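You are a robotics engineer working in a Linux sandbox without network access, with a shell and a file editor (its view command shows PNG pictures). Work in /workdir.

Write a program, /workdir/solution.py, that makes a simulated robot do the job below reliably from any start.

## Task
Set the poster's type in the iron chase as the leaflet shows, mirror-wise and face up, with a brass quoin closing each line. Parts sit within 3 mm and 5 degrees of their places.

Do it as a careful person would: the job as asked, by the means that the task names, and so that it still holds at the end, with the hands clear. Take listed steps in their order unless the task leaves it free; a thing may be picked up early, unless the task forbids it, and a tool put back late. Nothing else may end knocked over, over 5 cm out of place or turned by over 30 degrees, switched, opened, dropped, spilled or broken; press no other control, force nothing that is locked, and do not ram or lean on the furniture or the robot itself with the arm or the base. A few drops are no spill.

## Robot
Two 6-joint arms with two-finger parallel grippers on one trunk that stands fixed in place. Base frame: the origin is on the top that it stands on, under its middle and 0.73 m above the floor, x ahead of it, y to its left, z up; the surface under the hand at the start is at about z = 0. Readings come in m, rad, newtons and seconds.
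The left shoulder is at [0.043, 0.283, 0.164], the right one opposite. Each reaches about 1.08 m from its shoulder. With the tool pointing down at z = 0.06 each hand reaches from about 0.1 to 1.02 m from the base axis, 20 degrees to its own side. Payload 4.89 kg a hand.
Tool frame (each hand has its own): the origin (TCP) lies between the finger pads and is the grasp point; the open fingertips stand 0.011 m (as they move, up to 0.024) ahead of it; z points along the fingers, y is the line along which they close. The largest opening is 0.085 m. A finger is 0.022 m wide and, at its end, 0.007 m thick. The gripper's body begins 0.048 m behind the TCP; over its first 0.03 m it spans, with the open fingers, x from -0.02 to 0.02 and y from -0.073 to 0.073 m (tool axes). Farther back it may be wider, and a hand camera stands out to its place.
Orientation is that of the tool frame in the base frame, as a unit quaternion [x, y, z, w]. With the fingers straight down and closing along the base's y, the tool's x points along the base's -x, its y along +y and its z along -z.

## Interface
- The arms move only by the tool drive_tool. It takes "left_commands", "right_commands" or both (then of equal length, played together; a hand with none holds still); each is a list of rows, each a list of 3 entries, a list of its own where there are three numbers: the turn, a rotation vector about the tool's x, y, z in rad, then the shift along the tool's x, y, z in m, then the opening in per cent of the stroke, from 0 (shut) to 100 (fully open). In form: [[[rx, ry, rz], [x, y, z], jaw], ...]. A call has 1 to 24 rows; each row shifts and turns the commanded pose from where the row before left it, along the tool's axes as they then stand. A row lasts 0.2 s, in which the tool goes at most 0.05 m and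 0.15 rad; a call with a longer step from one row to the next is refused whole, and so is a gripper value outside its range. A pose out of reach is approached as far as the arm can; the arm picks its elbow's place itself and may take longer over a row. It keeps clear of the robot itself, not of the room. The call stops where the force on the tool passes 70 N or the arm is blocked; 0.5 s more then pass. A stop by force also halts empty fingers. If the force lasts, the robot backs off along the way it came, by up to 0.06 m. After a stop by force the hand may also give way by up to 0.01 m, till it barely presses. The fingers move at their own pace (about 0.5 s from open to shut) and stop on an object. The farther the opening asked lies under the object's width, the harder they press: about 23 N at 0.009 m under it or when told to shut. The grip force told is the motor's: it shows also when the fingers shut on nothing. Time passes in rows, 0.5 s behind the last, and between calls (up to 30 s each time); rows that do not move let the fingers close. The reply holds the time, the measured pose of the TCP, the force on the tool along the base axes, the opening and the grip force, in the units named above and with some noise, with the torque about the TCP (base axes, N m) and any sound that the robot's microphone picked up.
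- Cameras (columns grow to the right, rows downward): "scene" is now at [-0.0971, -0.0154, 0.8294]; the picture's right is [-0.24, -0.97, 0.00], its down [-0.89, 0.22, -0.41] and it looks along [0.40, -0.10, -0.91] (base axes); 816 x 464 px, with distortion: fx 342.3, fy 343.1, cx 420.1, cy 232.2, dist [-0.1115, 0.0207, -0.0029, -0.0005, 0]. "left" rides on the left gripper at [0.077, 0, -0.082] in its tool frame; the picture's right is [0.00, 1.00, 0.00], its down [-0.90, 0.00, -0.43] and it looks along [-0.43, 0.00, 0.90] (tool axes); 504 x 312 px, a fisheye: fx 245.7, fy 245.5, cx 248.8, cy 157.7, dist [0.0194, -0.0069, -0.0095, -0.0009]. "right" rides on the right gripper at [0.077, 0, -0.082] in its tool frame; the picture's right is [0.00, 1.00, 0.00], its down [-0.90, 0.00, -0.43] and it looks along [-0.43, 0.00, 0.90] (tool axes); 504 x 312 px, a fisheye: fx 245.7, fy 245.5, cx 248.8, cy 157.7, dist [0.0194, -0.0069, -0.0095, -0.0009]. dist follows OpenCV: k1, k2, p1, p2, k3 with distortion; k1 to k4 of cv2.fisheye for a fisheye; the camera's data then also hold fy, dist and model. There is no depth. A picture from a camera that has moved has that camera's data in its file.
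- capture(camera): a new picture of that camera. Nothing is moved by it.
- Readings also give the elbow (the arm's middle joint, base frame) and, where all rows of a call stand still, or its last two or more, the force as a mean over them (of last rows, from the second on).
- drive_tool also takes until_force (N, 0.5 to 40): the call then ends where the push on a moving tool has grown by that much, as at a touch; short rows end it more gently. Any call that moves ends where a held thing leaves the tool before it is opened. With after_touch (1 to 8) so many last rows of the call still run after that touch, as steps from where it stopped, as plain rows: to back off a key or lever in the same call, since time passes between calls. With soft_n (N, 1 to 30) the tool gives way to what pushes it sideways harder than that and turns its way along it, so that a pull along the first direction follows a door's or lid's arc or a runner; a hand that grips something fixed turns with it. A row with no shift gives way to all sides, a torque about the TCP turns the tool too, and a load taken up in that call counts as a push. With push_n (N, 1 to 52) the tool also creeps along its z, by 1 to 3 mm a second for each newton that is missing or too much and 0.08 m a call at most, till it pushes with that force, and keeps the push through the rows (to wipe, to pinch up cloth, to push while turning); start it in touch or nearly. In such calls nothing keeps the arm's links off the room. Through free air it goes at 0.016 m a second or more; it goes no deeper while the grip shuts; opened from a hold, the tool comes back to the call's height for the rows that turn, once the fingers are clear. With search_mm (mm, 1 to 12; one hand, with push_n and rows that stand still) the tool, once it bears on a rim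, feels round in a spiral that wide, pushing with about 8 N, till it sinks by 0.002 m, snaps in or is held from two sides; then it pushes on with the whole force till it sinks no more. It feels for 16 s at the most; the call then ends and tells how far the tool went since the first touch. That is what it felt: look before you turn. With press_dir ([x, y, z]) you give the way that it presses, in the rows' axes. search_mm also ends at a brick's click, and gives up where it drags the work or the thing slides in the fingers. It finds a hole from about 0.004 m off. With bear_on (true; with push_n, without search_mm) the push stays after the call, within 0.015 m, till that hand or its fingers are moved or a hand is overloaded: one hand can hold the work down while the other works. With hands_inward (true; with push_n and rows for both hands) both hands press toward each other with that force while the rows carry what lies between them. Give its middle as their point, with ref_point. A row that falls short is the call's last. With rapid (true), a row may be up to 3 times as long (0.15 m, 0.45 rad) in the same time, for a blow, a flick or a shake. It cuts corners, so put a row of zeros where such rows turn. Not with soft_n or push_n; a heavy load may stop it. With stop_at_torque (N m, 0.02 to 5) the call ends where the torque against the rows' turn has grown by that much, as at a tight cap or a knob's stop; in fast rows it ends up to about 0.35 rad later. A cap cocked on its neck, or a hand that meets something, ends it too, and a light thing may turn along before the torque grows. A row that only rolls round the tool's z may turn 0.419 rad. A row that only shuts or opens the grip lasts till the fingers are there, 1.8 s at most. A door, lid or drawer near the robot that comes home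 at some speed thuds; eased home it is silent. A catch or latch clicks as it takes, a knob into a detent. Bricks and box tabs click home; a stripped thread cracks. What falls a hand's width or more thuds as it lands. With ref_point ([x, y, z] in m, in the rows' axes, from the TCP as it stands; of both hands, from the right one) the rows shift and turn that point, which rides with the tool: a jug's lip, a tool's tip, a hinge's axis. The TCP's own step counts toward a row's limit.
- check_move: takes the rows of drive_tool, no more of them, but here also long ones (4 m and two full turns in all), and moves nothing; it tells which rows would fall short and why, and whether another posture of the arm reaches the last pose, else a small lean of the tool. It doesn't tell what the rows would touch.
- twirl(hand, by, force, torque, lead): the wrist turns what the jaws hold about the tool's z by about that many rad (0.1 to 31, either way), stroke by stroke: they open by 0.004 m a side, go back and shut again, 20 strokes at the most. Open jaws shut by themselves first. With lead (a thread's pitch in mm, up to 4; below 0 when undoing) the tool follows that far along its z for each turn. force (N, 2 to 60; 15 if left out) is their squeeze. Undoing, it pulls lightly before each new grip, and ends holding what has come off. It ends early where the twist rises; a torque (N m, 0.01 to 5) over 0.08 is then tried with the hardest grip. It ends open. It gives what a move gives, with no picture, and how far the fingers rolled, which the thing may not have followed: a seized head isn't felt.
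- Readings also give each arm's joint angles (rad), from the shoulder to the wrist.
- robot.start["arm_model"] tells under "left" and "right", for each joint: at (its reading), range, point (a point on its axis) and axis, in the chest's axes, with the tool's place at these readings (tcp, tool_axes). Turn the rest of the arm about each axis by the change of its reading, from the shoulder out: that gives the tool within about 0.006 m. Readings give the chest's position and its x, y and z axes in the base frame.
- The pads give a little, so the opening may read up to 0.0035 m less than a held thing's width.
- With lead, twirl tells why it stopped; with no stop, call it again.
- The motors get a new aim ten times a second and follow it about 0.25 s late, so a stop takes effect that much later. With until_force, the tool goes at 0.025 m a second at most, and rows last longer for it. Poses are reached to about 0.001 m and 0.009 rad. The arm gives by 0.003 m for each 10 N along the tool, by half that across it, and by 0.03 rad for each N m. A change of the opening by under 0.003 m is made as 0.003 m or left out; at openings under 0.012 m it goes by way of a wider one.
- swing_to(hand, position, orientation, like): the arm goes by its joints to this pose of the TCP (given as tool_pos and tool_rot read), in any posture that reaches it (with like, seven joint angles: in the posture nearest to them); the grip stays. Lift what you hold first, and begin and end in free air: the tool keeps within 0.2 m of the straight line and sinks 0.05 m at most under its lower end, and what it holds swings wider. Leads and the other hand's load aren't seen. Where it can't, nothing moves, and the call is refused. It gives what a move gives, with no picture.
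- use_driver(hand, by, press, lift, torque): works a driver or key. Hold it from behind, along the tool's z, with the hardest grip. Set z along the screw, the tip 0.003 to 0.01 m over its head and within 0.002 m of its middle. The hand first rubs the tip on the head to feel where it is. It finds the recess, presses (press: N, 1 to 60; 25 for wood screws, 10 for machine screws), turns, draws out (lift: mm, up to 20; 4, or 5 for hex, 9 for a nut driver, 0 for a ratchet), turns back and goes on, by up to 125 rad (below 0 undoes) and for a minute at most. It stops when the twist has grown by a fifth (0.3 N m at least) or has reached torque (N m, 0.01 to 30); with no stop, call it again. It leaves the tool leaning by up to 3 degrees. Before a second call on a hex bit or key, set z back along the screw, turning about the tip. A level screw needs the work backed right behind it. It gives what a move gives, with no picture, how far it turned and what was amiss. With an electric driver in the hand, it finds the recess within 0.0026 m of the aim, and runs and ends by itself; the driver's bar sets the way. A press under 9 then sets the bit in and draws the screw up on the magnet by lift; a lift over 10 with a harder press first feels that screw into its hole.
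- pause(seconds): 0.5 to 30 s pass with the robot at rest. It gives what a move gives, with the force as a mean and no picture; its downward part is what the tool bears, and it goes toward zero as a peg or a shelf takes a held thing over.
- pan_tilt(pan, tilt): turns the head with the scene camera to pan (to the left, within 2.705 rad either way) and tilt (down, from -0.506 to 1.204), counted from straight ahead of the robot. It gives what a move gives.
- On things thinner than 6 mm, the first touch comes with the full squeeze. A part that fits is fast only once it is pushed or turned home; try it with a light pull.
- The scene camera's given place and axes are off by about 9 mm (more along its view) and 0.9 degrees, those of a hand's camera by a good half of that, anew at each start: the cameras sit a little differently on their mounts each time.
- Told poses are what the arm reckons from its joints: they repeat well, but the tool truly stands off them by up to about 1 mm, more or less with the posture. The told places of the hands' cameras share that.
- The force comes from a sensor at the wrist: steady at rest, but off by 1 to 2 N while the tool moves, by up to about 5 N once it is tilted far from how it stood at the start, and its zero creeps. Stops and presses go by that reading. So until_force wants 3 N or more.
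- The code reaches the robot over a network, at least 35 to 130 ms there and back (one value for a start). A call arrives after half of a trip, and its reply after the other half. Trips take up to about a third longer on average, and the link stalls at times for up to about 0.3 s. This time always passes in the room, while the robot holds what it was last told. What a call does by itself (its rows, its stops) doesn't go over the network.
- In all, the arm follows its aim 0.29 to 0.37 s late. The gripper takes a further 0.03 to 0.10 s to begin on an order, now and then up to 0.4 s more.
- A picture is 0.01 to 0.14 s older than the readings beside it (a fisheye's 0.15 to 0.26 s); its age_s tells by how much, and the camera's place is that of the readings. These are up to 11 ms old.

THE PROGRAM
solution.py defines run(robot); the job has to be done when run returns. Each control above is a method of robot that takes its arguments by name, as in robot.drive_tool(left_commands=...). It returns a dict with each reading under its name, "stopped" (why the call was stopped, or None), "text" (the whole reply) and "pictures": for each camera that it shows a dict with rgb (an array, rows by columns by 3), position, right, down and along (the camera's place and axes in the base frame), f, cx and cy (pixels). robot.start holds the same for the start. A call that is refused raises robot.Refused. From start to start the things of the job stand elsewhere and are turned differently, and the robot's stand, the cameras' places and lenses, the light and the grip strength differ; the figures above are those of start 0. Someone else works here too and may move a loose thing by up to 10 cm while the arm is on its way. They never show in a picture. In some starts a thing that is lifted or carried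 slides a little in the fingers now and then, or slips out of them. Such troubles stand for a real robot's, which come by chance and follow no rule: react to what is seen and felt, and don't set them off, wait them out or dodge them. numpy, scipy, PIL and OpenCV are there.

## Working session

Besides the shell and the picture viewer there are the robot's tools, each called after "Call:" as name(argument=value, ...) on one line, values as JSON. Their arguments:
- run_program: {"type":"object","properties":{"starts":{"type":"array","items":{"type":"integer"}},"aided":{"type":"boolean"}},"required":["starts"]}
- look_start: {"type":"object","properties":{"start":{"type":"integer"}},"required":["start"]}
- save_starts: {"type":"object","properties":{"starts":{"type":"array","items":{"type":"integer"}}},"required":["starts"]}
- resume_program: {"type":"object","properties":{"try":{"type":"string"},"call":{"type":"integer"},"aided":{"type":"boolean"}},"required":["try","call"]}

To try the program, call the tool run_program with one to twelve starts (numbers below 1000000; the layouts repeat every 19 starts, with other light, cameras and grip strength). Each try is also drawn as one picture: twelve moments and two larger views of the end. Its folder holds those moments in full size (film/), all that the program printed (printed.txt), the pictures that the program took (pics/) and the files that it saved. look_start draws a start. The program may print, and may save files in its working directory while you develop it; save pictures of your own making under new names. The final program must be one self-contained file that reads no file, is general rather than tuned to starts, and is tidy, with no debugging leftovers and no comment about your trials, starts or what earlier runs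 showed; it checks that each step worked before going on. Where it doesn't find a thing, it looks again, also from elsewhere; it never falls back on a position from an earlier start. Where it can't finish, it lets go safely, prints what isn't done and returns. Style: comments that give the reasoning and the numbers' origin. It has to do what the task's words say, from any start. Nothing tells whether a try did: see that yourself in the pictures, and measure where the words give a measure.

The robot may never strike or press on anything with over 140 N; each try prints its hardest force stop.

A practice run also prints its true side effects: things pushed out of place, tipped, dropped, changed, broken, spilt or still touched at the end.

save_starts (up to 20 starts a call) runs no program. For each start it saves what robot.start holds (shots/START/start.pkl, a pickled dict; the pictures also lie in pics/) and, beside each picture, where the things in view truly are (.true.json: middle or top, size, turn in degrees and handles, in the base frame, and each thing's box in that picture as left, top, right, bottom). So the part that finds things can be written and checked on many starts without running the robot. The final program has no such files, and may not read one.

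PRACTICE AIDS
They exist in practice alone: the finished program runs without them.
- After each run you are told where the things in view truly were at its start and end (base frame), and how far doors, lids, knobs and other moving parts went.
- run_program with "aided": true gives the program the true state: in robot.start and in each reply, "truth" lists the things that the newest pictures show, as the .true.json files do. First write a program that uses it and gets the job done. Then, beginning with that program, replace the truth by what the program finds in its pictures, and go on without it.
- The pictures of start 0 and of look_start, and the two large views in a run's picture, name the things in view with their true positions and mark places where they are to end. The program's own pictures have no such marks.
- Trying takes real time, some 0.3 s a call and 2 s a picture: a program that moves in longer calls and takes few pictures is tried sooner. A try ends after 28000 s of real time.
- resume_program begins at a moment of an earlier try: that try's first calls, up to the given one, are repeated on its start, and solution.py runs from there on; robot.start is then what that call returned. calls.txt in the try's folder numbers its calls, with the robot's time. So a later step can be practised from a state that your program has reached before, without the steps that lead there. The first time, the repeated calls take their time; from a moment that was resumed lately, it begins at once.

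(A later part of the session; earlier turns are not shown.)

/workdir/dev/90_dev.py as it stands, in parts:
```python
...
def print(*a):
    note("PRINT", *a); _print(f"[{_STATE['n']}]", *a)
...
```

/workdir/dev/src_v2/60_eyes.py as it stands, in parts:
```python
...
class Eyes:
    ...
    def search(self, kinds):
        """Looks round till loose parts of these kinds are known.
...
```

Call:
run_program(starts=[14,211,17,1,5,12], aided=true)

```text
start 14: the program ran to its end; ended at 1282 s after 887 calls; force stops 0; side effects: none; picture: runs/040_start14/film.png
truly, at the start (base frame, m): iron chase middle [0.197, -0.005, 0.009], turned 1.0 degrees; letter r type block middle [0.304, -0.152, 0.012], turned -130.0 degrees; letter o type block middle [0.223, -0.305, 0.012], turned 9.0 degrees; letter d type block middle [0.206, -0.123, 0.012], turned -109.0 degrees; letter a type block middle [0.491, -0.249, 0.012], turned -98.0 degrees; blank space block middle [0.412, 0.296, 0.01], turned 29.0 degrees; letter d type block middle [0.462, -0.157, 0.012], turned -172.0 degrees; letter e type block middle [0.259, -0.392, 0.012], turned 114.0 degrees; brass quoin middle [0.305, 0.19, 0.01], turned -39.0 degrees; letter l type block middle [0.03, 0.288, 0.012], turned 107.0 degrees; letter e type block middle [0.282, 0.127, 0.012], turned 39.0 degrees; letter i type block middle [0.46, 0.0, 0.012], turned 124.0 degrees; letter t type block middle [0.121, -0.136, 0.012], turned -154.0 degrees; letter u type block middle [0.396, -0.007, 0.012], turned 136.0 degrees; letter r type block middle [0.379, 0.071, 0.012], turned -12.0 degrees; letter a type block middle [0.186, 0.276, 0.012], turned 133.0 degrees
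truly, at the end (base frame, m): iron chase middle [0.197, -0.005, 0.009], turned 0.0 degrees; letter r type block middle [0.16, -0.037, 0.02], turned 0.0 degrees; letter o type block middle [0.257, 0.029, 0.02], turned 0.0 degrees; letter d type block middle [0.23, 0.028, 0.02], turned 0.0 degrees; letter a type block middle [0.202, 0.028, 0.02], turned 0.0 degrees; blank space block middle [0.177, 0.028, 0.018], turned -180.0 degrees; letter d type block middle [0.154, 0.028, 0.02], turned 0.0 degrees; letter e type block middle [0.261, -0.036, 0.02], turned 0.0 degrees; brass quoin middle [0.107, 0.027, 0.018], turned 0.0 degrees; letter l type block middle [0.286, -0.037, 0.02], turned 0.0 degrees; letter e type block middle [0.129, 0.027, 0.02], turned 0.0 degrees; letter i type block middle [0.24, -0.037, 0.02], turned 0.0 degrees; letter t type block middle [0.217, -0.037, 0.02], turned 0.0 degrees; letter u type block middle [0.188, -0.037, 0.02], turned 0.0 degrees; letter r type block middle [0.284, 0.029, 0.02], turned 0.0 degrees; letter a type block middle [0.132, -0.038, 0.02], turned 0.0 degrees
[88] Trying again: let go on purpose.
[262] Trying again: let go on purpose.
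[384] Trying again: let go on purpose.
[467] Trying again: let go on purpose.
[571] Trying again: let go on purpose.
[813] Trying again: let go on purpose.
[838] Trying again: the fingers closed to 33 mm on the quoin.
[887] Both lines are set and closed.
pictures 124 calls 887 robot s 1282.2 real s 965

start 211: the program ran to its end; ended at 1262 s after 888 calls; force stops 0; side effects: none; picture: runs/040_start211/film.png
truly, at the start (base frame, m): iron chase middle [0.27, 0.047, 0.009], turned 167.0 degrees; letter r type block middle [0.471, -0.123, 0.012], turned 159.0 degrees; letter o type block middle [0.508, -0.369, 0.012], turned 27.0 degrees; letter d type block middle [0.362, -0.102, 0.012], turned 7.0 degrees; letter a type block middle [0.209, -0.321, 0.012], turned 26.0 degrees; blank space block middle [0.431, 0.247, 0.01], turned 126.0 degrees; letter d type block middle [0.342, -0.275, 0.012], turned -32.0 degrees; letter e type block middle [0.473, -0.021, 0.012], turned -179.0 degrees; brass quoin middle [0.331, 0.251, 0.01], turned -126.0 degrees; letter l type block middle [0.551, 0.274, 0.012], turned -94.0 degrees; letter e type block middle [0.464, 0.157, 0.012], turned 111.0 degrees; letter i type block middle [0.14, 0.235, 0.012], turned 44.0 degrees; letter t type block middle [0.479, -0.229, 0.012], turned -96.0 degrees; letter u type block middle [0.441, 0.324, 0.012], turned 92.0 degrees; letter r type block middle [0.203, 0.309, 0.012], turned -178.0 degrees; letter a type block middle [0.447, 0.079, 0.012], turned 8.0 degrees
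truly, at the end (base frame, m): iron chase middle [0.27, 0.047, 0.009], turned 167.0 degrees; letter r type block middle [0.177, 0.034, 0.02], turned 167.0 degrees; letter o type block middle [0.204, 0.028, 0.02], turned -13.0 degrees; letter d type block middle [0.23, 0.022, 0.02], turned 167.0 degrees; letter a type block middle [0.34, 0.064, 0.02], turned 167.0 degrees; blank space block middle [0.281, 0.011, 0.018], turned -13.0 degrees; letter d type block middle [0.304, 0.005, 0.02], turned 167.0 degrees; letter e type block middle [0.214, 0.093, 0.02], turned 167.0 degrees; brass quoin middle [0.364, 0.059, 0.018], turned 167.0 degrees; letter l type block middle [0.19, 0.098, 0.02], turned 167.0 degrees; letter e type block middle [0.329, 0.0, 0.02], turned 167.0 degrees; letter i type block middle [0.234, 0.087, 0.02], turned -13.0 degrees; letter t type block middle [0.257, 0.083, 0.02], turned 167.0 degrees; letter u type block middle [0.285, 0.076, 0.02], turned 167.0 degrees; letter r type block middle [0.313, 0.07, 0.02], turned 167.0 degrees; letter a type block middle [0.257, 0.016, 0.02], turned 167.0 degrees
[92] Trying again: let go on purpose.
[259] Trying again: the space has slid in the fingers.
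[306] Trying again: let go on purpose.
[426] Trying again: let go on purpose.
[507] Trying again: let go on purpose.
[587] Trying again: let go on purpose.
[817] Trying again: let go on purpose.
[888] Both lines are set and closed.
pictures 130 calls 888 robot s 1262.0 real s 943

start 17: the program ran to its end; ended at 1454 s after 1011 calls; force stops 0; side effects: none; picture: runs/040_start17/film.png
truly, at the start (base frame, m): iron chase middle [0.205, -0.031, 0.009], turned -9.0 degrees; letter r type block middle [0.535, -0.225, 0.012], turned 83.0 degrees; letter o type block middle [0.367, -0.293, 0.012], turned -114.0 degrees; letter d type block middle [0.467, -0.408, 0.012], turned -51.0 degrees; letter a type block middle [0.407, -0.129, 0.012], turned 82.0 degrees; blank space block middle [0.349, 0.182, 0.01], turned -92.0 degrees; letter d type block middle [0.463, -0.055, 0.012], turned 34.0 degrees; letter e type block middle [0.318, -0.222, 0.012], turned -93.0 degrees; brass quoin middle [0.297, 0.343, 0.01], turned -174.0 degrees; letter l type block middle [0.387, 0.116, 0.012], turned -84.0 degrees; letter e type block middle [0.236, 0.42, 0.012], turned 165.0 degrees; letter i type block middle [0.396, 0.237, 0.012], turned 91.0 degrees; letter t type block middle [0.165, -0.179, 0.012], turned -101.0 degrees; letter u type block middle [0.46, 0.02, 0.012], turned 5.0 degrees; letter r type block middle [0.28, 0.281, 0.012], turned -179.0 degrees; brass quoin middle [0.397, -0.007, 0.01], turned 145.0 degrees
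truly, at the end (base frame, m): iron chase middle [0.205, -0.031, 0.009], turned -9.0 degrees; letter r type block middle [0.297, -0.014, 0.02], turned -9.0 degrees; letter o type block middle [0.269, -0.009, 0.02], turned 171.0 degrees; letter d type block middle [0.168, 0.007, 0.02], turned -9.0 degrees; letter a type block middle [0.215, 0.0, 0.02], turned -9.0 degrees; blank space block middle [0.191, 0.004, 0.018], turned 171.0 degrees; letter d type block middle [0.243, -0.004, 0.02], turned -9.0 degrees; letter e type block middle [0.143, 0.012, 0.02], turned -9.0 degrees; brass quoin middle [0.111, -0.049, 0.018], turned 171.0 degrees; letter l type block middle [0.287, -0.078, 0.02], turned -9.0 degrees; letter e type block middle [0.263, -0.073, 0.02], turned -9.0 degrees; letter i type block middle [0.242, -0.07, 0.02], turned -9.0 degrees; letter t type block middle [0.22, -0.066, 0.02], turned -9.0 degrees; letter u type block middle [0.191, -0.062, 0.02], turned -9.0 degrees; letter r type block middle [0.163, -0.057, 0.02], turned -9.0 degrees; letter a type block middle [0.135, -0.052, 0.02], turned -9.0 degrees
[88] Trying again: let go on purpose.
[253] Trying again: the space has slid in the fingers.
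[301] Trying again: let go on purpose.
[425] Trying again: let go on purpose.
[476] Trying again: the left arm was stopped on its way: stopped in row 5 (left hand): the held thing left the tool; the commanded pose is now the measured one.
[558] Trying again: let go on purpose.
[642] Trying again: let go on purpose.
[792] Trying again: the U has slid in the fingers.
[936] Trying again: let go on purpose.
[1011] Both lines are set and closed.
pictures 138 calls 1011 robot s 1454.3 real s 1105

start 1: the program ran to its end; ended at 1279 s after 911 calls; force stops 0; side effects: none; picture: runs/040_start1/film.png
truly, at the start (base frame, m): iron chase middle [0.309, 0.083, 0.009], turned -92.0 degrees; letter r type block middle [0.025, -0.195, 0.012], turned -83.0 degrees; letter o type block middle [0.233, -0.209, 0.012], turned 79.0 degrees; letter d type block middle [0.345, -0.137, 0.012], turned 107.0 degrees; letter a type block middle [0.223, -0.081, 0.012], turned -16.0 degrees; blank space block middle [0.244, 0.411, 0.01], turned -42.0 degrees; letter d type block middle [0.436, 0.059, 0.012], turned -56.0 degrees; letter e type block middle [0.447, -0.119, 0.012], turned 49.0 degrees; brass quoin middle [0.233, 0.347, 0.01], turned -25.0 degrees; letter l type block middle [0.212, 0.251, 0.012], turned -143.0 degrees; letter e type block middle [0.453, 0.315, 0.012], turned 70.0 degrees; letter i type block middle [0.146, 0.249, 0.012], turned 126.0 degrees; letter t type block middle [0.098, 0.081, 0.012], turned -111.0 degrees; letter u type block middle [0.29, 0.518, 0.012], turned 103.0 degrees; letter r type block middle [0.152, 0.145, 0.012], turned -173.0 degrees; letter a type block middle [0.391, 0.507, 0.012], turned -38.0 degrees
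truly, at the end (base frame, m): iron chase middle [0.309, 0.083, 0.009], turned -92.0 degrees; letter r type block middle [0.278, 0.121, 0.02], turned -92.0 degrees; letter o type block middle [0.34, 0.022, 0.02], turned 88.0 degrees; letter d type block middle [0.343, 0.125, 0.02], turned -92.0 degrees; letter a type block middle [0.342, 0.077, 0.02], turned -92.0 degrees; blank space block middle [0.342, 0.102, 0.018], turned -92.0 degrees; letter d type block middle [0.341, 0.049, 0.02], turned -92.0 degrees; letter e type block middle [0.344, 0.15, 0.02], turned -92.0 degrees; brass quoin middle [0.279, 0.175, 0.018], turned 88.0 degrees; letter l type block middle [0.274, -0.004, 0.02], turned -92.0 degrees; letter e type block middle [0.275, 0.02, 0.02], turned -92.0 degrees; letter i type block middle [0.276, 0.041, 0.02], turned 88.0 degrees; letter t type block middle [0.276, 0.064, 0.02], turned -92.0 degrees; letter u type block middle [0.277, 0.093, 0.02], turned -92.0 degrees; letter r type block middle [0.339, -0.005, 0.02], turned -92.0 degrees; letter a type block middle [0.279, 0.149, 0.02], turned -92.0 degrees
[98] Trying again: let go on purpose.
[273] Trying again: let go on purpose.
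[394] Trying again: let go on purpose.
[470] Trying again: let go on purpose.
[526] Trying again: the quoin does not go into its gap.
[576] Trying again: let go on purpose.
[841] Trying again: let go on purpose.
[911] Both lines are set and closed.
pictures 129 calls 911 robot s 1279.4 real s 951

start 5: the program ran to its end; ended at 1209 s after 850 calls; force stops 0; side effects: none; picture: runs/040_start5/film.png
truly, at the start (base frame, m): iron chase middle [0.301, -0.029, 0.009], turned -87.0 degrees; letter r type block middle [0.088, -0.12, 0.012], turned -113.0 degrees; letter o type block middle [0.382, -0.314, 0.012], turned 147.0 degrees; letter d type block middle [0.246, -0.246, 0.012], turned 142.0 degrees; letter a type block middle [0.447, -0.104, 0.012], turned 99.0 degrees; blank space block middle [0.34, 0.264, 0.01], turned -77.0 degrees; letter d type block middle [0.42, -0.226, 0.012], turned -60.0 degrees; letter e type block middle [0.252, -0.38, 0.012], turned 108.0 degrees; brass quoin middle [0.144, -0.049, 0.01], turned 167.0 degrees; letter l type block middle [0.525, 0.332, 0.012], turned 24.0 degrees; letter e type block middle [0.242, 0.27, 0.012], turned 12.0 degrees; letter i type block middle [0.181, 0.219, 0.012], turned 111.0 degrees; letter t type block middle [0.156, -0.332, 0.012], turned 14.0 degrees; letter u type block middle [0.455, 0.314, 0.012], turned -172.0 degrees; letter r type block middle [0.31, 0.201, 0.012], turned 99.0 degrees; letter a type block middle [0.118, 0.164, 0.012], turned 16.0 degrees
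truly, at the end (base frame, m): iron chase middle [0.301, -0.029, 0.009], turned -87.0 degrees; letter r type block middle [0.267, 0.006, 0.02], turned -87.0 degrees; letter o type block middle [0.337, -0.087, 0.02], turned 93.0 degrees; letter d type block middle [0.331, 0.015, 0.02], turned -87.0 degrees; letter a type block middle [0.334, -0.032, 0.02], turned -87.0 degrees; blank space block middle [0.332, -0.008, 0.018], turned -87.0 degrees; letter d type block middle [0.336, -0.06, 0.02], turned -87.0 degrees; letter e type block middle [0.272, -0.095, 0.02], turned -87.0 degrees; brass quoin middle [0.328, 0.063, 0.018], turned -87.0 degrees; letter l type block middle [0.274, -0.119, 0.02], turned -87.0 degrees; letter e type block middle [0.329, 0.04, 0.02], turned -87.0 degrees; letter i type block middle [0.271, -0.074, 0.02], turned 93.0 degrees; letter t type block middle [0.27, -0.051, 0.02], turned -87.0 degrees; letter u type block middle [0.268, -0.022, 0.02], turned -87.0 degrees; letter r type block middle [0.339, -0.115, 0.02], turned -87.0 degrees; letter a type block middle [0.265, 0.034, 0.02], turned -87.0 degrees
[93] Trying again: let go on purpose.
[262] Trying again: let go on purpose.
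[389] Trying again: let go on purpose.
[467] Trying again: let go on purpose.
[520] Trying again: the quoin does not go into its gap.
[558] Trying again: let go on purpose.
[809] Trying again: let go on purpose.
[850] Both lines are set and closed.
pictures 120 calls 850 robot s 1208.9 real s 891

start 12: the program ran to its end; ended at 1337 s after 884 calls; force stops 0; side effects: none; picture: runs/040_start12/film.png
truly, at the start (base frame, m): iron chase middle [0.274, 0.095, 0.009], turned 7.0 degrees; letter r type block middle [0.409, -0.374, 0.012], turned 117.0 degrees; letter o type block middle [0.481, -0.192, 0.012], turned 53.0 degrees; letter d type block middle [0.345, -0.23, 0.012], turned 68.0 degrees; letter a type block middle [0.422, -0.143, 0.012], turned 170.0 degrees; blank space block middle [0.322, 0.27, 0.01], turned 145.0 degrees; letter d type block middle [0.235, -0.228, 0.012], turned -74.0 degrees; letter e type block middle [0.085, -0.002, 0.012], turned -155.0 degrees; brass quoin middle [0.384, -0.047, 0.01], turned -173.0 degrees; letter l type block middle [0.477, 0.219, 0.012], turned -88.0 degrees; letter e type block middle [0.055, 0.105, 0.012], turned 142.0 degrees; letter i type block middle [0.354, 0.396, 0.012], turned -150.0 degrees; letter t type block middle [0.05, -0.112, 0.012], turned 165.0 degrees; letter u type block middle [0.284, 0.412, 0.012], turned 111.0 degrees; letter r type block middle [0.259, -0.052, 0.012], turned 104.0 degrees; letter a type block middle [0.484, 0.136, 0.012], turned -122.0 degrees
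truly, at the end (base frame, m): iron chase middle [0.274, 0.095, 0.009], turned 7.0 degrees; letter r type block middle [0.241, 0.059, 0.02], turned 7.0 degrees; letter o type block middle [0.33, 0.136, 0.02], turned 7.0 degrees; letter d type block middle [0.303, 0.132, 0.02], turned 7.0 degrees; letter a type block middle [0.213, 0.055, 0.02], turned 7.0 degrees; blank space block middle [0.251, 0.125, 0.018], turned 7.0 degrees; letter d type block middle [0.228, 0.122, 0.02], turned 7.0 degrees; letter e type block middle [0.342, 0.072, 0.02], turned 7.0 degrees; brass quoin middle [0.181, 0.116, 0.018], turned -173.0 degrees; letter l type block middle [0.366, 0.074, 0.02], turned 7.0 degrees; letter e type block middle [0.203, 0.119, 0.02], turned 7.0 degrees; letter i type block middle [0.321, 0.069, 0.02], turned -173.0 degrees; letter t type block middle [0.298, 0.066, 0.02], turned 7.0 degrees; letter u type block middle [0.269, 0.062, 0.02], turned 7.0 degrees; letter r type block middle [0.357, 0.139, 0.02], turned 7.0 degrees; letter a type block middle [0.275, 0.128, 0.02], turned 7.0 degrees
[101] Trying again: let go on purpose.
[269] Trying again: let go on purpose.
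[418] Trying again: let go on purpose.
[498] Trying again: let go on purpose.
[555] Trying again: let go on purpose.
[812] Trying again: let go on purpose.
[884] Both lines are set and closed.
pictures 127 calls 884 robot s 1336.8 real s 1008
```

```bash
cd /workdir && python3 - <<'E'
import glob,re,numpy as np
t=[]
for f in sorted(glob.glob('/workdir/runs/040_*/notes.txt')):
    L=open(f).read().splitlines()
    for i,l in enumerate(L[:-3]):
        if '  feel [ 6.' in l or '  feel [6.' in l:
            m=re.search(r'in place (\w+) 1 .*TRUE (\w+) \[([-\d\.\se]+)\]',L[i+3])
            if m and m[1]!='quoin':
                v=np.array(m[3].split(),float)
                if abs(v).max()<10: t.append(v[0])
print(len(t),np.percentile(t,[0,1,5,25,50,75,95,100]).round(1),np.std(t).round(2))
E
sel(){ grep -v "seen (" runs/$1/notes.txt | awk -v a=$2 -v b=$3 '{n=substr($1,2)+0; if(n>=a&&n<=b)print}' | cut -c1-170; }; sel 040_start1 505 548; echo; sel 040_start5 500 542; echo; sel 040_start14 836 890 | head -12; echo; sel 040_start5 830 850 | head -8
```

```text
83 [-2.5 -2.3 -2.1 -1.  -0.4  0.1  0.8  1. ] 0.84
[510 716s 539r] chase (0.6 1.3 0.5) 1
[510 716s 539r] in place R 1 [ 0.3  0.2 -0. ] -1 0.94 TRUE r [-1.   0.   0.5] yaw -0 tilt 0
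[510 716s 539r] in place O 1 [0.  0.5 0. ] -0 0.96 TRUE o [-0.5  0.2  0.5] yaw 180 tilt 0
[510 716s 539r] in place D 1 [0.4 0.6 0. ] -0.8 0.95 TRUE d [-0.3  0.4  0.5] yaw -0 tilt 0
[510 716s 539r] in place A 1 [ 0.1  0.5 -0. ] 0.1 0.93 TRUE a [-0.6  0.5  0.5] yaw -0 tilt 0
[510 716s 539r] in place space 1 [0. 0. 0.] 0 0.96 TRUE space [-1.  -0.3  0.5] yaw -0 tilt 0
[510 716s 539r] in place D 1 [ 0.1 -0.2 -0. ] 1.1 0.96 TRUE d [-0.8 -1.   0.5] yaw -0 tilt 0
[510 716s 539r] in place E 1 [-0.1  0.1  0. ] 0.3 0.97 TRUE e [-0.6  0.3  0.5] yaw 1 tilt 0
[510 716s 540r] option quoin (387.5 -112.5 90) left 1.3 True 0 -1
[514 723s 544r] option quoin (385 -112.6 90.1) left 0.7 True 0 -1
[524 735s 551r] chase (-0.1 -0.1 0) 0.79
[524 735s 551r] in hand [-0.  -0.  -0.6] 0.85 TRUE e [ 22.8   0.8 -42.5] yaw 1 tilt 0
[525 737s 552r]   feel [-2.  0. 22.] False [-1.8  0.6 22.1] [ 0.8 -1.2 -0.8]
[526 739s 554r]   feel [-2.  0.  7.] True [-2.   0.8 10.5] [ 0.4 -0.2  0.6]
[526 739s 554r] PRINT Trying again: the quoin does not go into its gap.
[527 740s 555r] ===== quoin
[531 742s 557r] chase (0.1 0.2 -0.1) 0.79
[531 742s 557r] in hand [ 0.   0.  -0.9] 0.85 TRUE e [ 23.6   0.8 -43.4] yaw 1 tilt 0
[532 744s 558r]   feel [-2.  0. 22.] False [-1.9  0.2 21.9] [ 1.5  0.1 -0.9]
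[533 747s 560r]   feel [-2.  0.  7.] False [-2.   0.5  6.4] [ 0.3 -0.1 -0.6]
[534 748s 562r]   feel [6.  0.  6.4] True [-0.5  0.5  5.9] [ 0.5  1.4 -0.7]
[535 749s 563r]   feel [-1.   0.   4.5] False [-0.7 -0.1  4.5] [-0.2  1.3 -0.1]
[539 755s 566r]   feel [ 0.  0. 22.] False [ 0.3 -0.  22.6] [ 1.1 -1.1  0.2]
[540 758s 567r]   feel [ 0.  0. 10.] True [ 0.4 -0.6 15.1] [1.6 0.  0.7]
[543 760s 569r] chase (-0.1 -0.3 -0) 0.94
[543 760s 569r] in place quoin 1 [-1.   0.2  0. ] 1.4 0.85 TRUE e [21.5  0.4  2. ] yaw -0 tilt 0
[543 760s 569r] ===== L
[548 767s 572r] chase (-0.3 0.3 0) 1
[548 767s 572r] in place R 1 [0.1 0.2 0. ] -0.2 0.93 TRUE r [-0.7 -0.   0.5] yaw -0 tilt 0
[548 767s 572r] in place O 1 [-0.   0.5  0. ] -0.4 0.95 TRUE o [-0.2  0.1  0.5] yaw 180 tilt 0
[548 767s 573r] in place D 1 [0.4 0.6 0. ] -0.2 0.94 TRUE d [0.1 0.3 0.5] yaw -0 tilt 0
[548 767s 573r] in place A 1 [0.2 0.5 0. ] 0.3 0.94 TRUE a [-0.2  0.4  0.5] yaw -0 tilt 0
[548 767s 573r] in place space 1 [-0.6 -0.   0. ] -1 0.97 TRUE space [-0.7 -0.4  0.5] yaw -0 tilt 0
[548 767s 573r] in place D 1 [0. 0. 0.] 0 0.96 TRUE d [-0.5 -0.1  0.5] yaw -0 tilt 0
[548 767s 573r] in place E 1 [ 0.2  0.4 -0. ] 0.4 0.94 TRUE e [-0.2  0.1  0.5] yaw -0 tilt 0
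[548 767s 573r] in place quoin 1 [-0.9  0.2 -0. ] 0.6 0.97 TRUE e [21.8  0.1  2. ] yaw -0 tilt 0
[548 767s 573r] option L (212.3 252 -142.6) right 2.9 True 0 -1

[504 716s 533r] chase (0.8 -1.3 0.1) 1
[504 716s 533r] in place R 1 [0.  0.9 0. ] 0.6 0.94 TRUE r [-0.3  1.4  0.5] yaw -1 tilt 0
[504 716s 533r] in place O 1 [-0.2  0.9  0. ] -0.2 0.94 TRUE o [-0.8  1.2  0.5] yaw 179 tilt 0
[504 716s 533r] in place D 1 [ 0.3  0.9 -0. ] -0.2 0.93 TRUE d [-0.6  1.8  0.5] yaw -1 tilt 0
[504 716s 533r] in place A 1 [ 0.1  0.6 -0. ] 0.1 0.95 TRUE a [0.1 1.5 0.5] yaw -1 tilt 0
[504 716s 533r] in place space 1 [-0.9  0.3  0. ] -2 0.97 TRUE space [-0.4  2.1  0.5] yaw -1 tilt 0
[504 716s 533r] in place D 1 [ 0.1  0.2 -0. ] 0.4 0.95 TRUE d [-0.3  1.5  0.5] yaw -1 tilt 0
[504 716s 533r] in place E 1 [ 0.   0.1 -0. ] -0.3 0.97 TRUE e [-0.1  1.   0.5] yaw -1 tilt 0
[504 716s 533r] option quoin (142.3 -49.1 168.2) left 0.9 True 0 -1
[508 720s 538r] option quoin (142.3 -49.1 168.2) left 0.6 True 0 -1
[518 734s 547r] chase (-0.5 1.8 0.1) 0.78
[518 734s 547r] in hand [ 0.  -0.  -2.2] 0.92 TRUE quoin [-2.4  0.1 -0.7] yaw -0 tilt 0
[519 736s 548r]   feel [-2.  0. 22.] False [-2.4  0.1 22. ] [-0.8  0.2  0.5]
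[520 739s 550r]   feel [-2.  0.  7.] True [-2.   0.4  9.9] [-0.7  0.5  2. ]
[520 739s 550r] PRINT Trying again: the quoin does not go into its gap.
[521 740s 551r] ===== quoin
[525 742s 553r] chase (0.1 -0.1 0) 0.88
[525 742s 553r] in hand [-0.  -0.  -2.1] 0.93 TRUE quoin [-2.2 -0.5  0. ] yaw -1 tilt 0
[526 744s 554r]   feel [-2.  0. 22.] False [-1.9 -0.5 22. ] [-0.7  0.   0.1]
[527 747s 556r]   feel [-2.  0.  7.] False [-1.6 -0.7  7.6] [ 0.1 -1.4  1.3]
[528 749s 558r]   feel [6.  0.  7.6] True [ 2.2 -0.1  7.5] [-0.5  2.7  0.4]
[529 751s 560r]   feel [1.7 0.  4.5] False [ 2.  -0.2  4.9] [-0.8  1.1  0.8]
[533 756s 563r]   feel [ 0.  0. 22.] False [ 1.1 -0.3 22.2] [-0.4  0.1  1.9]
[534 759s 564r]   feel [ 0.  0. 10.] False [ 1.3 -0.7 14. ] [-2.5  1.5 10. ]
[537 761s 566r] chase (0.3 0.1 0.1) 0.94
[537 761s 566r] in place quoin 1 [-0.2 -0.5  0. ] -1.3 0.98 TRUE quoin [-1. -0.  0.] yaw -1 tilt 0
[537 761s 566r] ===== L
[541 768s 569r] chase (-0.6 -0.9 -0.1) 0.98
[541 768s 569r] in place R 1 [0.3 0.6 0. ] -0.6 0.95 TRUE r [0.5 0.4 0.5] yaw -1 tilt 0
[541 768s 569r] in place O 1 [ 0.3  0.7 -0. ] 0.1 0.96 TRUE o [-0.1  0.2  0.5] yaw 179 tilt 0
[541 768s 569r] in place D 1 [ 0.6  0.7 -0. ] -1 0.95 TRUE d [0.1 0.9 0.5] yaw -1 tilt 0
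[541 768s 569r] in place A 1 [ 0.6  0.5 -0. ] 0.3 0.93 TRUE a [-0.2  0.7  0.5] yaw -1 tilt 0
[541 768s 569r] in place space 1 [-1.1  0.4  0. ] -1.9 0.97 TRUE space [0.2 0.2 0.5] yaw -1 tilt 0
[541 768s 569r] in place D 1 [ 0.4  0.1 -0. ] -0 0.95 TRUE d [0.5 0.7 0.5] yaw -1 tilt 0
[541 768s 569r] in place E 1 [0.5 0.1 0. ] -0.3 0.97 TRUE e [0.6 0.3 0.5] yaw -1 tilt 0
[541 768s 569r] in place quoin 1 [ 0.4 -0.3  0. ] 0 0.98 TRUE quoin [-0.4  0.7  0. ] yaw -1 tilt 0
[541 768s 569r] option L (524.6 332.3 25) left 1.6 True 0 -1

[838 1205s 916r] STOPPED stopped in row 1 (left hand): the held thing left the tool; the commanded pose is now the measured one
[838 1205s 916r] PRINT Trying again: the fingers closed to 33 mm on the quoin.
[861 1237s 941r] examined [ 0.102 -0.034  0.   ] quoin (106.7 -37.3 1.3) [107. -37.  17.] [-0.    0.01  1.  ] 0.98 TRUE a [25.2 -1.1  2.8] yaw -1 tilt 0
[861 1237s 941r] ===== quoin
[861 1237s 941r] in place quoin 0 [0. 0. 0.] 0 1 TRUE a [25.  -0.6  2. ] yaw -1 tilt 0
[878 1267s 957r] in place quoin 3 [-0.2 -0.1 -0.5] 0.8 0.98 TRUE a [25.  -0.6  2. ] yaw -1 tilt 0
[882 1273s 961r] chase (-0.5 -1.1 0) 1
[882 1273s 961r] in place R 1 [0.2 0.4 0. ] 0.3 0.93 TRUE r [0.6 0.9 0.5] yaw -1 tilt 0
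[882 1273s 961r] in place O 1 [0.1 0.7 0. ] -0.6 0.96 TRUE o [1.1 1.2 0.5] yaw -1 tilt 0
[882 1273s 961r] in place D 1 [0.4 0.3 0. ] -1.6 0.94 TRUE d [1.4 0.5 0.5] yaw -1 tilt 0
[882 1273s 961r] in place A 1 [0.5 0.6 0. ] 0.3 0.9 TRUE a [1.1 0.8 0.5] yaw -1 tilt 0
[882 1273s 961r] in place space 1 [2.2 0.3 0. ] 2.2 0.94 TRUE space [0.6 1.1 0.5] yaw 179 tilt 0

[841 1192s 882r] in place quoin 3 [ 0.5 -0.  -0.8] 0.8 0.98 TRUE a [25.4 -0.2  2. ] yaw -1 tilt 0
[846 1201s 887r] chase (0.3 -1.1 -0) 1
[846 1201s 887r] in place R 1 [0.1 0.7 0. ] -0.7 0.95 TRUE r [ 1.1 -0.   0.5] yaw -1 tilt 0
[846 1201s 887r] in place O 1 [ 0.1  0.6 -0. ] -0 0.96 TRUE o [ 0.6 -0.2  0.5] yaw 179 tilt 0
[846 1201s 887r] in place D 1 [0.4 0.7 0. ] -0.7 0.95 TRUE d [0.8 0.6 0.5] yaw -1 tilt 0
[846 1201s 887r] in place A 1 [0.4 0.5 0. ] 0.2 0.94 TRUE a [0.5 0.4 0.5] yaw -1 tilt 0
[846 1201s 887r] in place space 1 [-1.1  0.5  0. ] -1.3 0.97 TRUE space [ 0.9 -0.   0.5] yaw -1 tilt 0
[846 1201s 887r] in place D 1 [ 0.3 -0.  -0. ] 0.2 0.95 TRUE d [1.1 0.5 0.5] yaw -1 tilt 0
```

```bash
cd /workdir && sh dev/final.sh && cp solution.py dev/final_v3.py && wc solution.py && grep -n "note(\|truth\|inject\|open(\|imwrite\|pickle" solution.py | head -20
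```

```text
unused ['_', '__init__', 'run']
undefined []
1745 lines
 1745 11841 94211 solution.py
```

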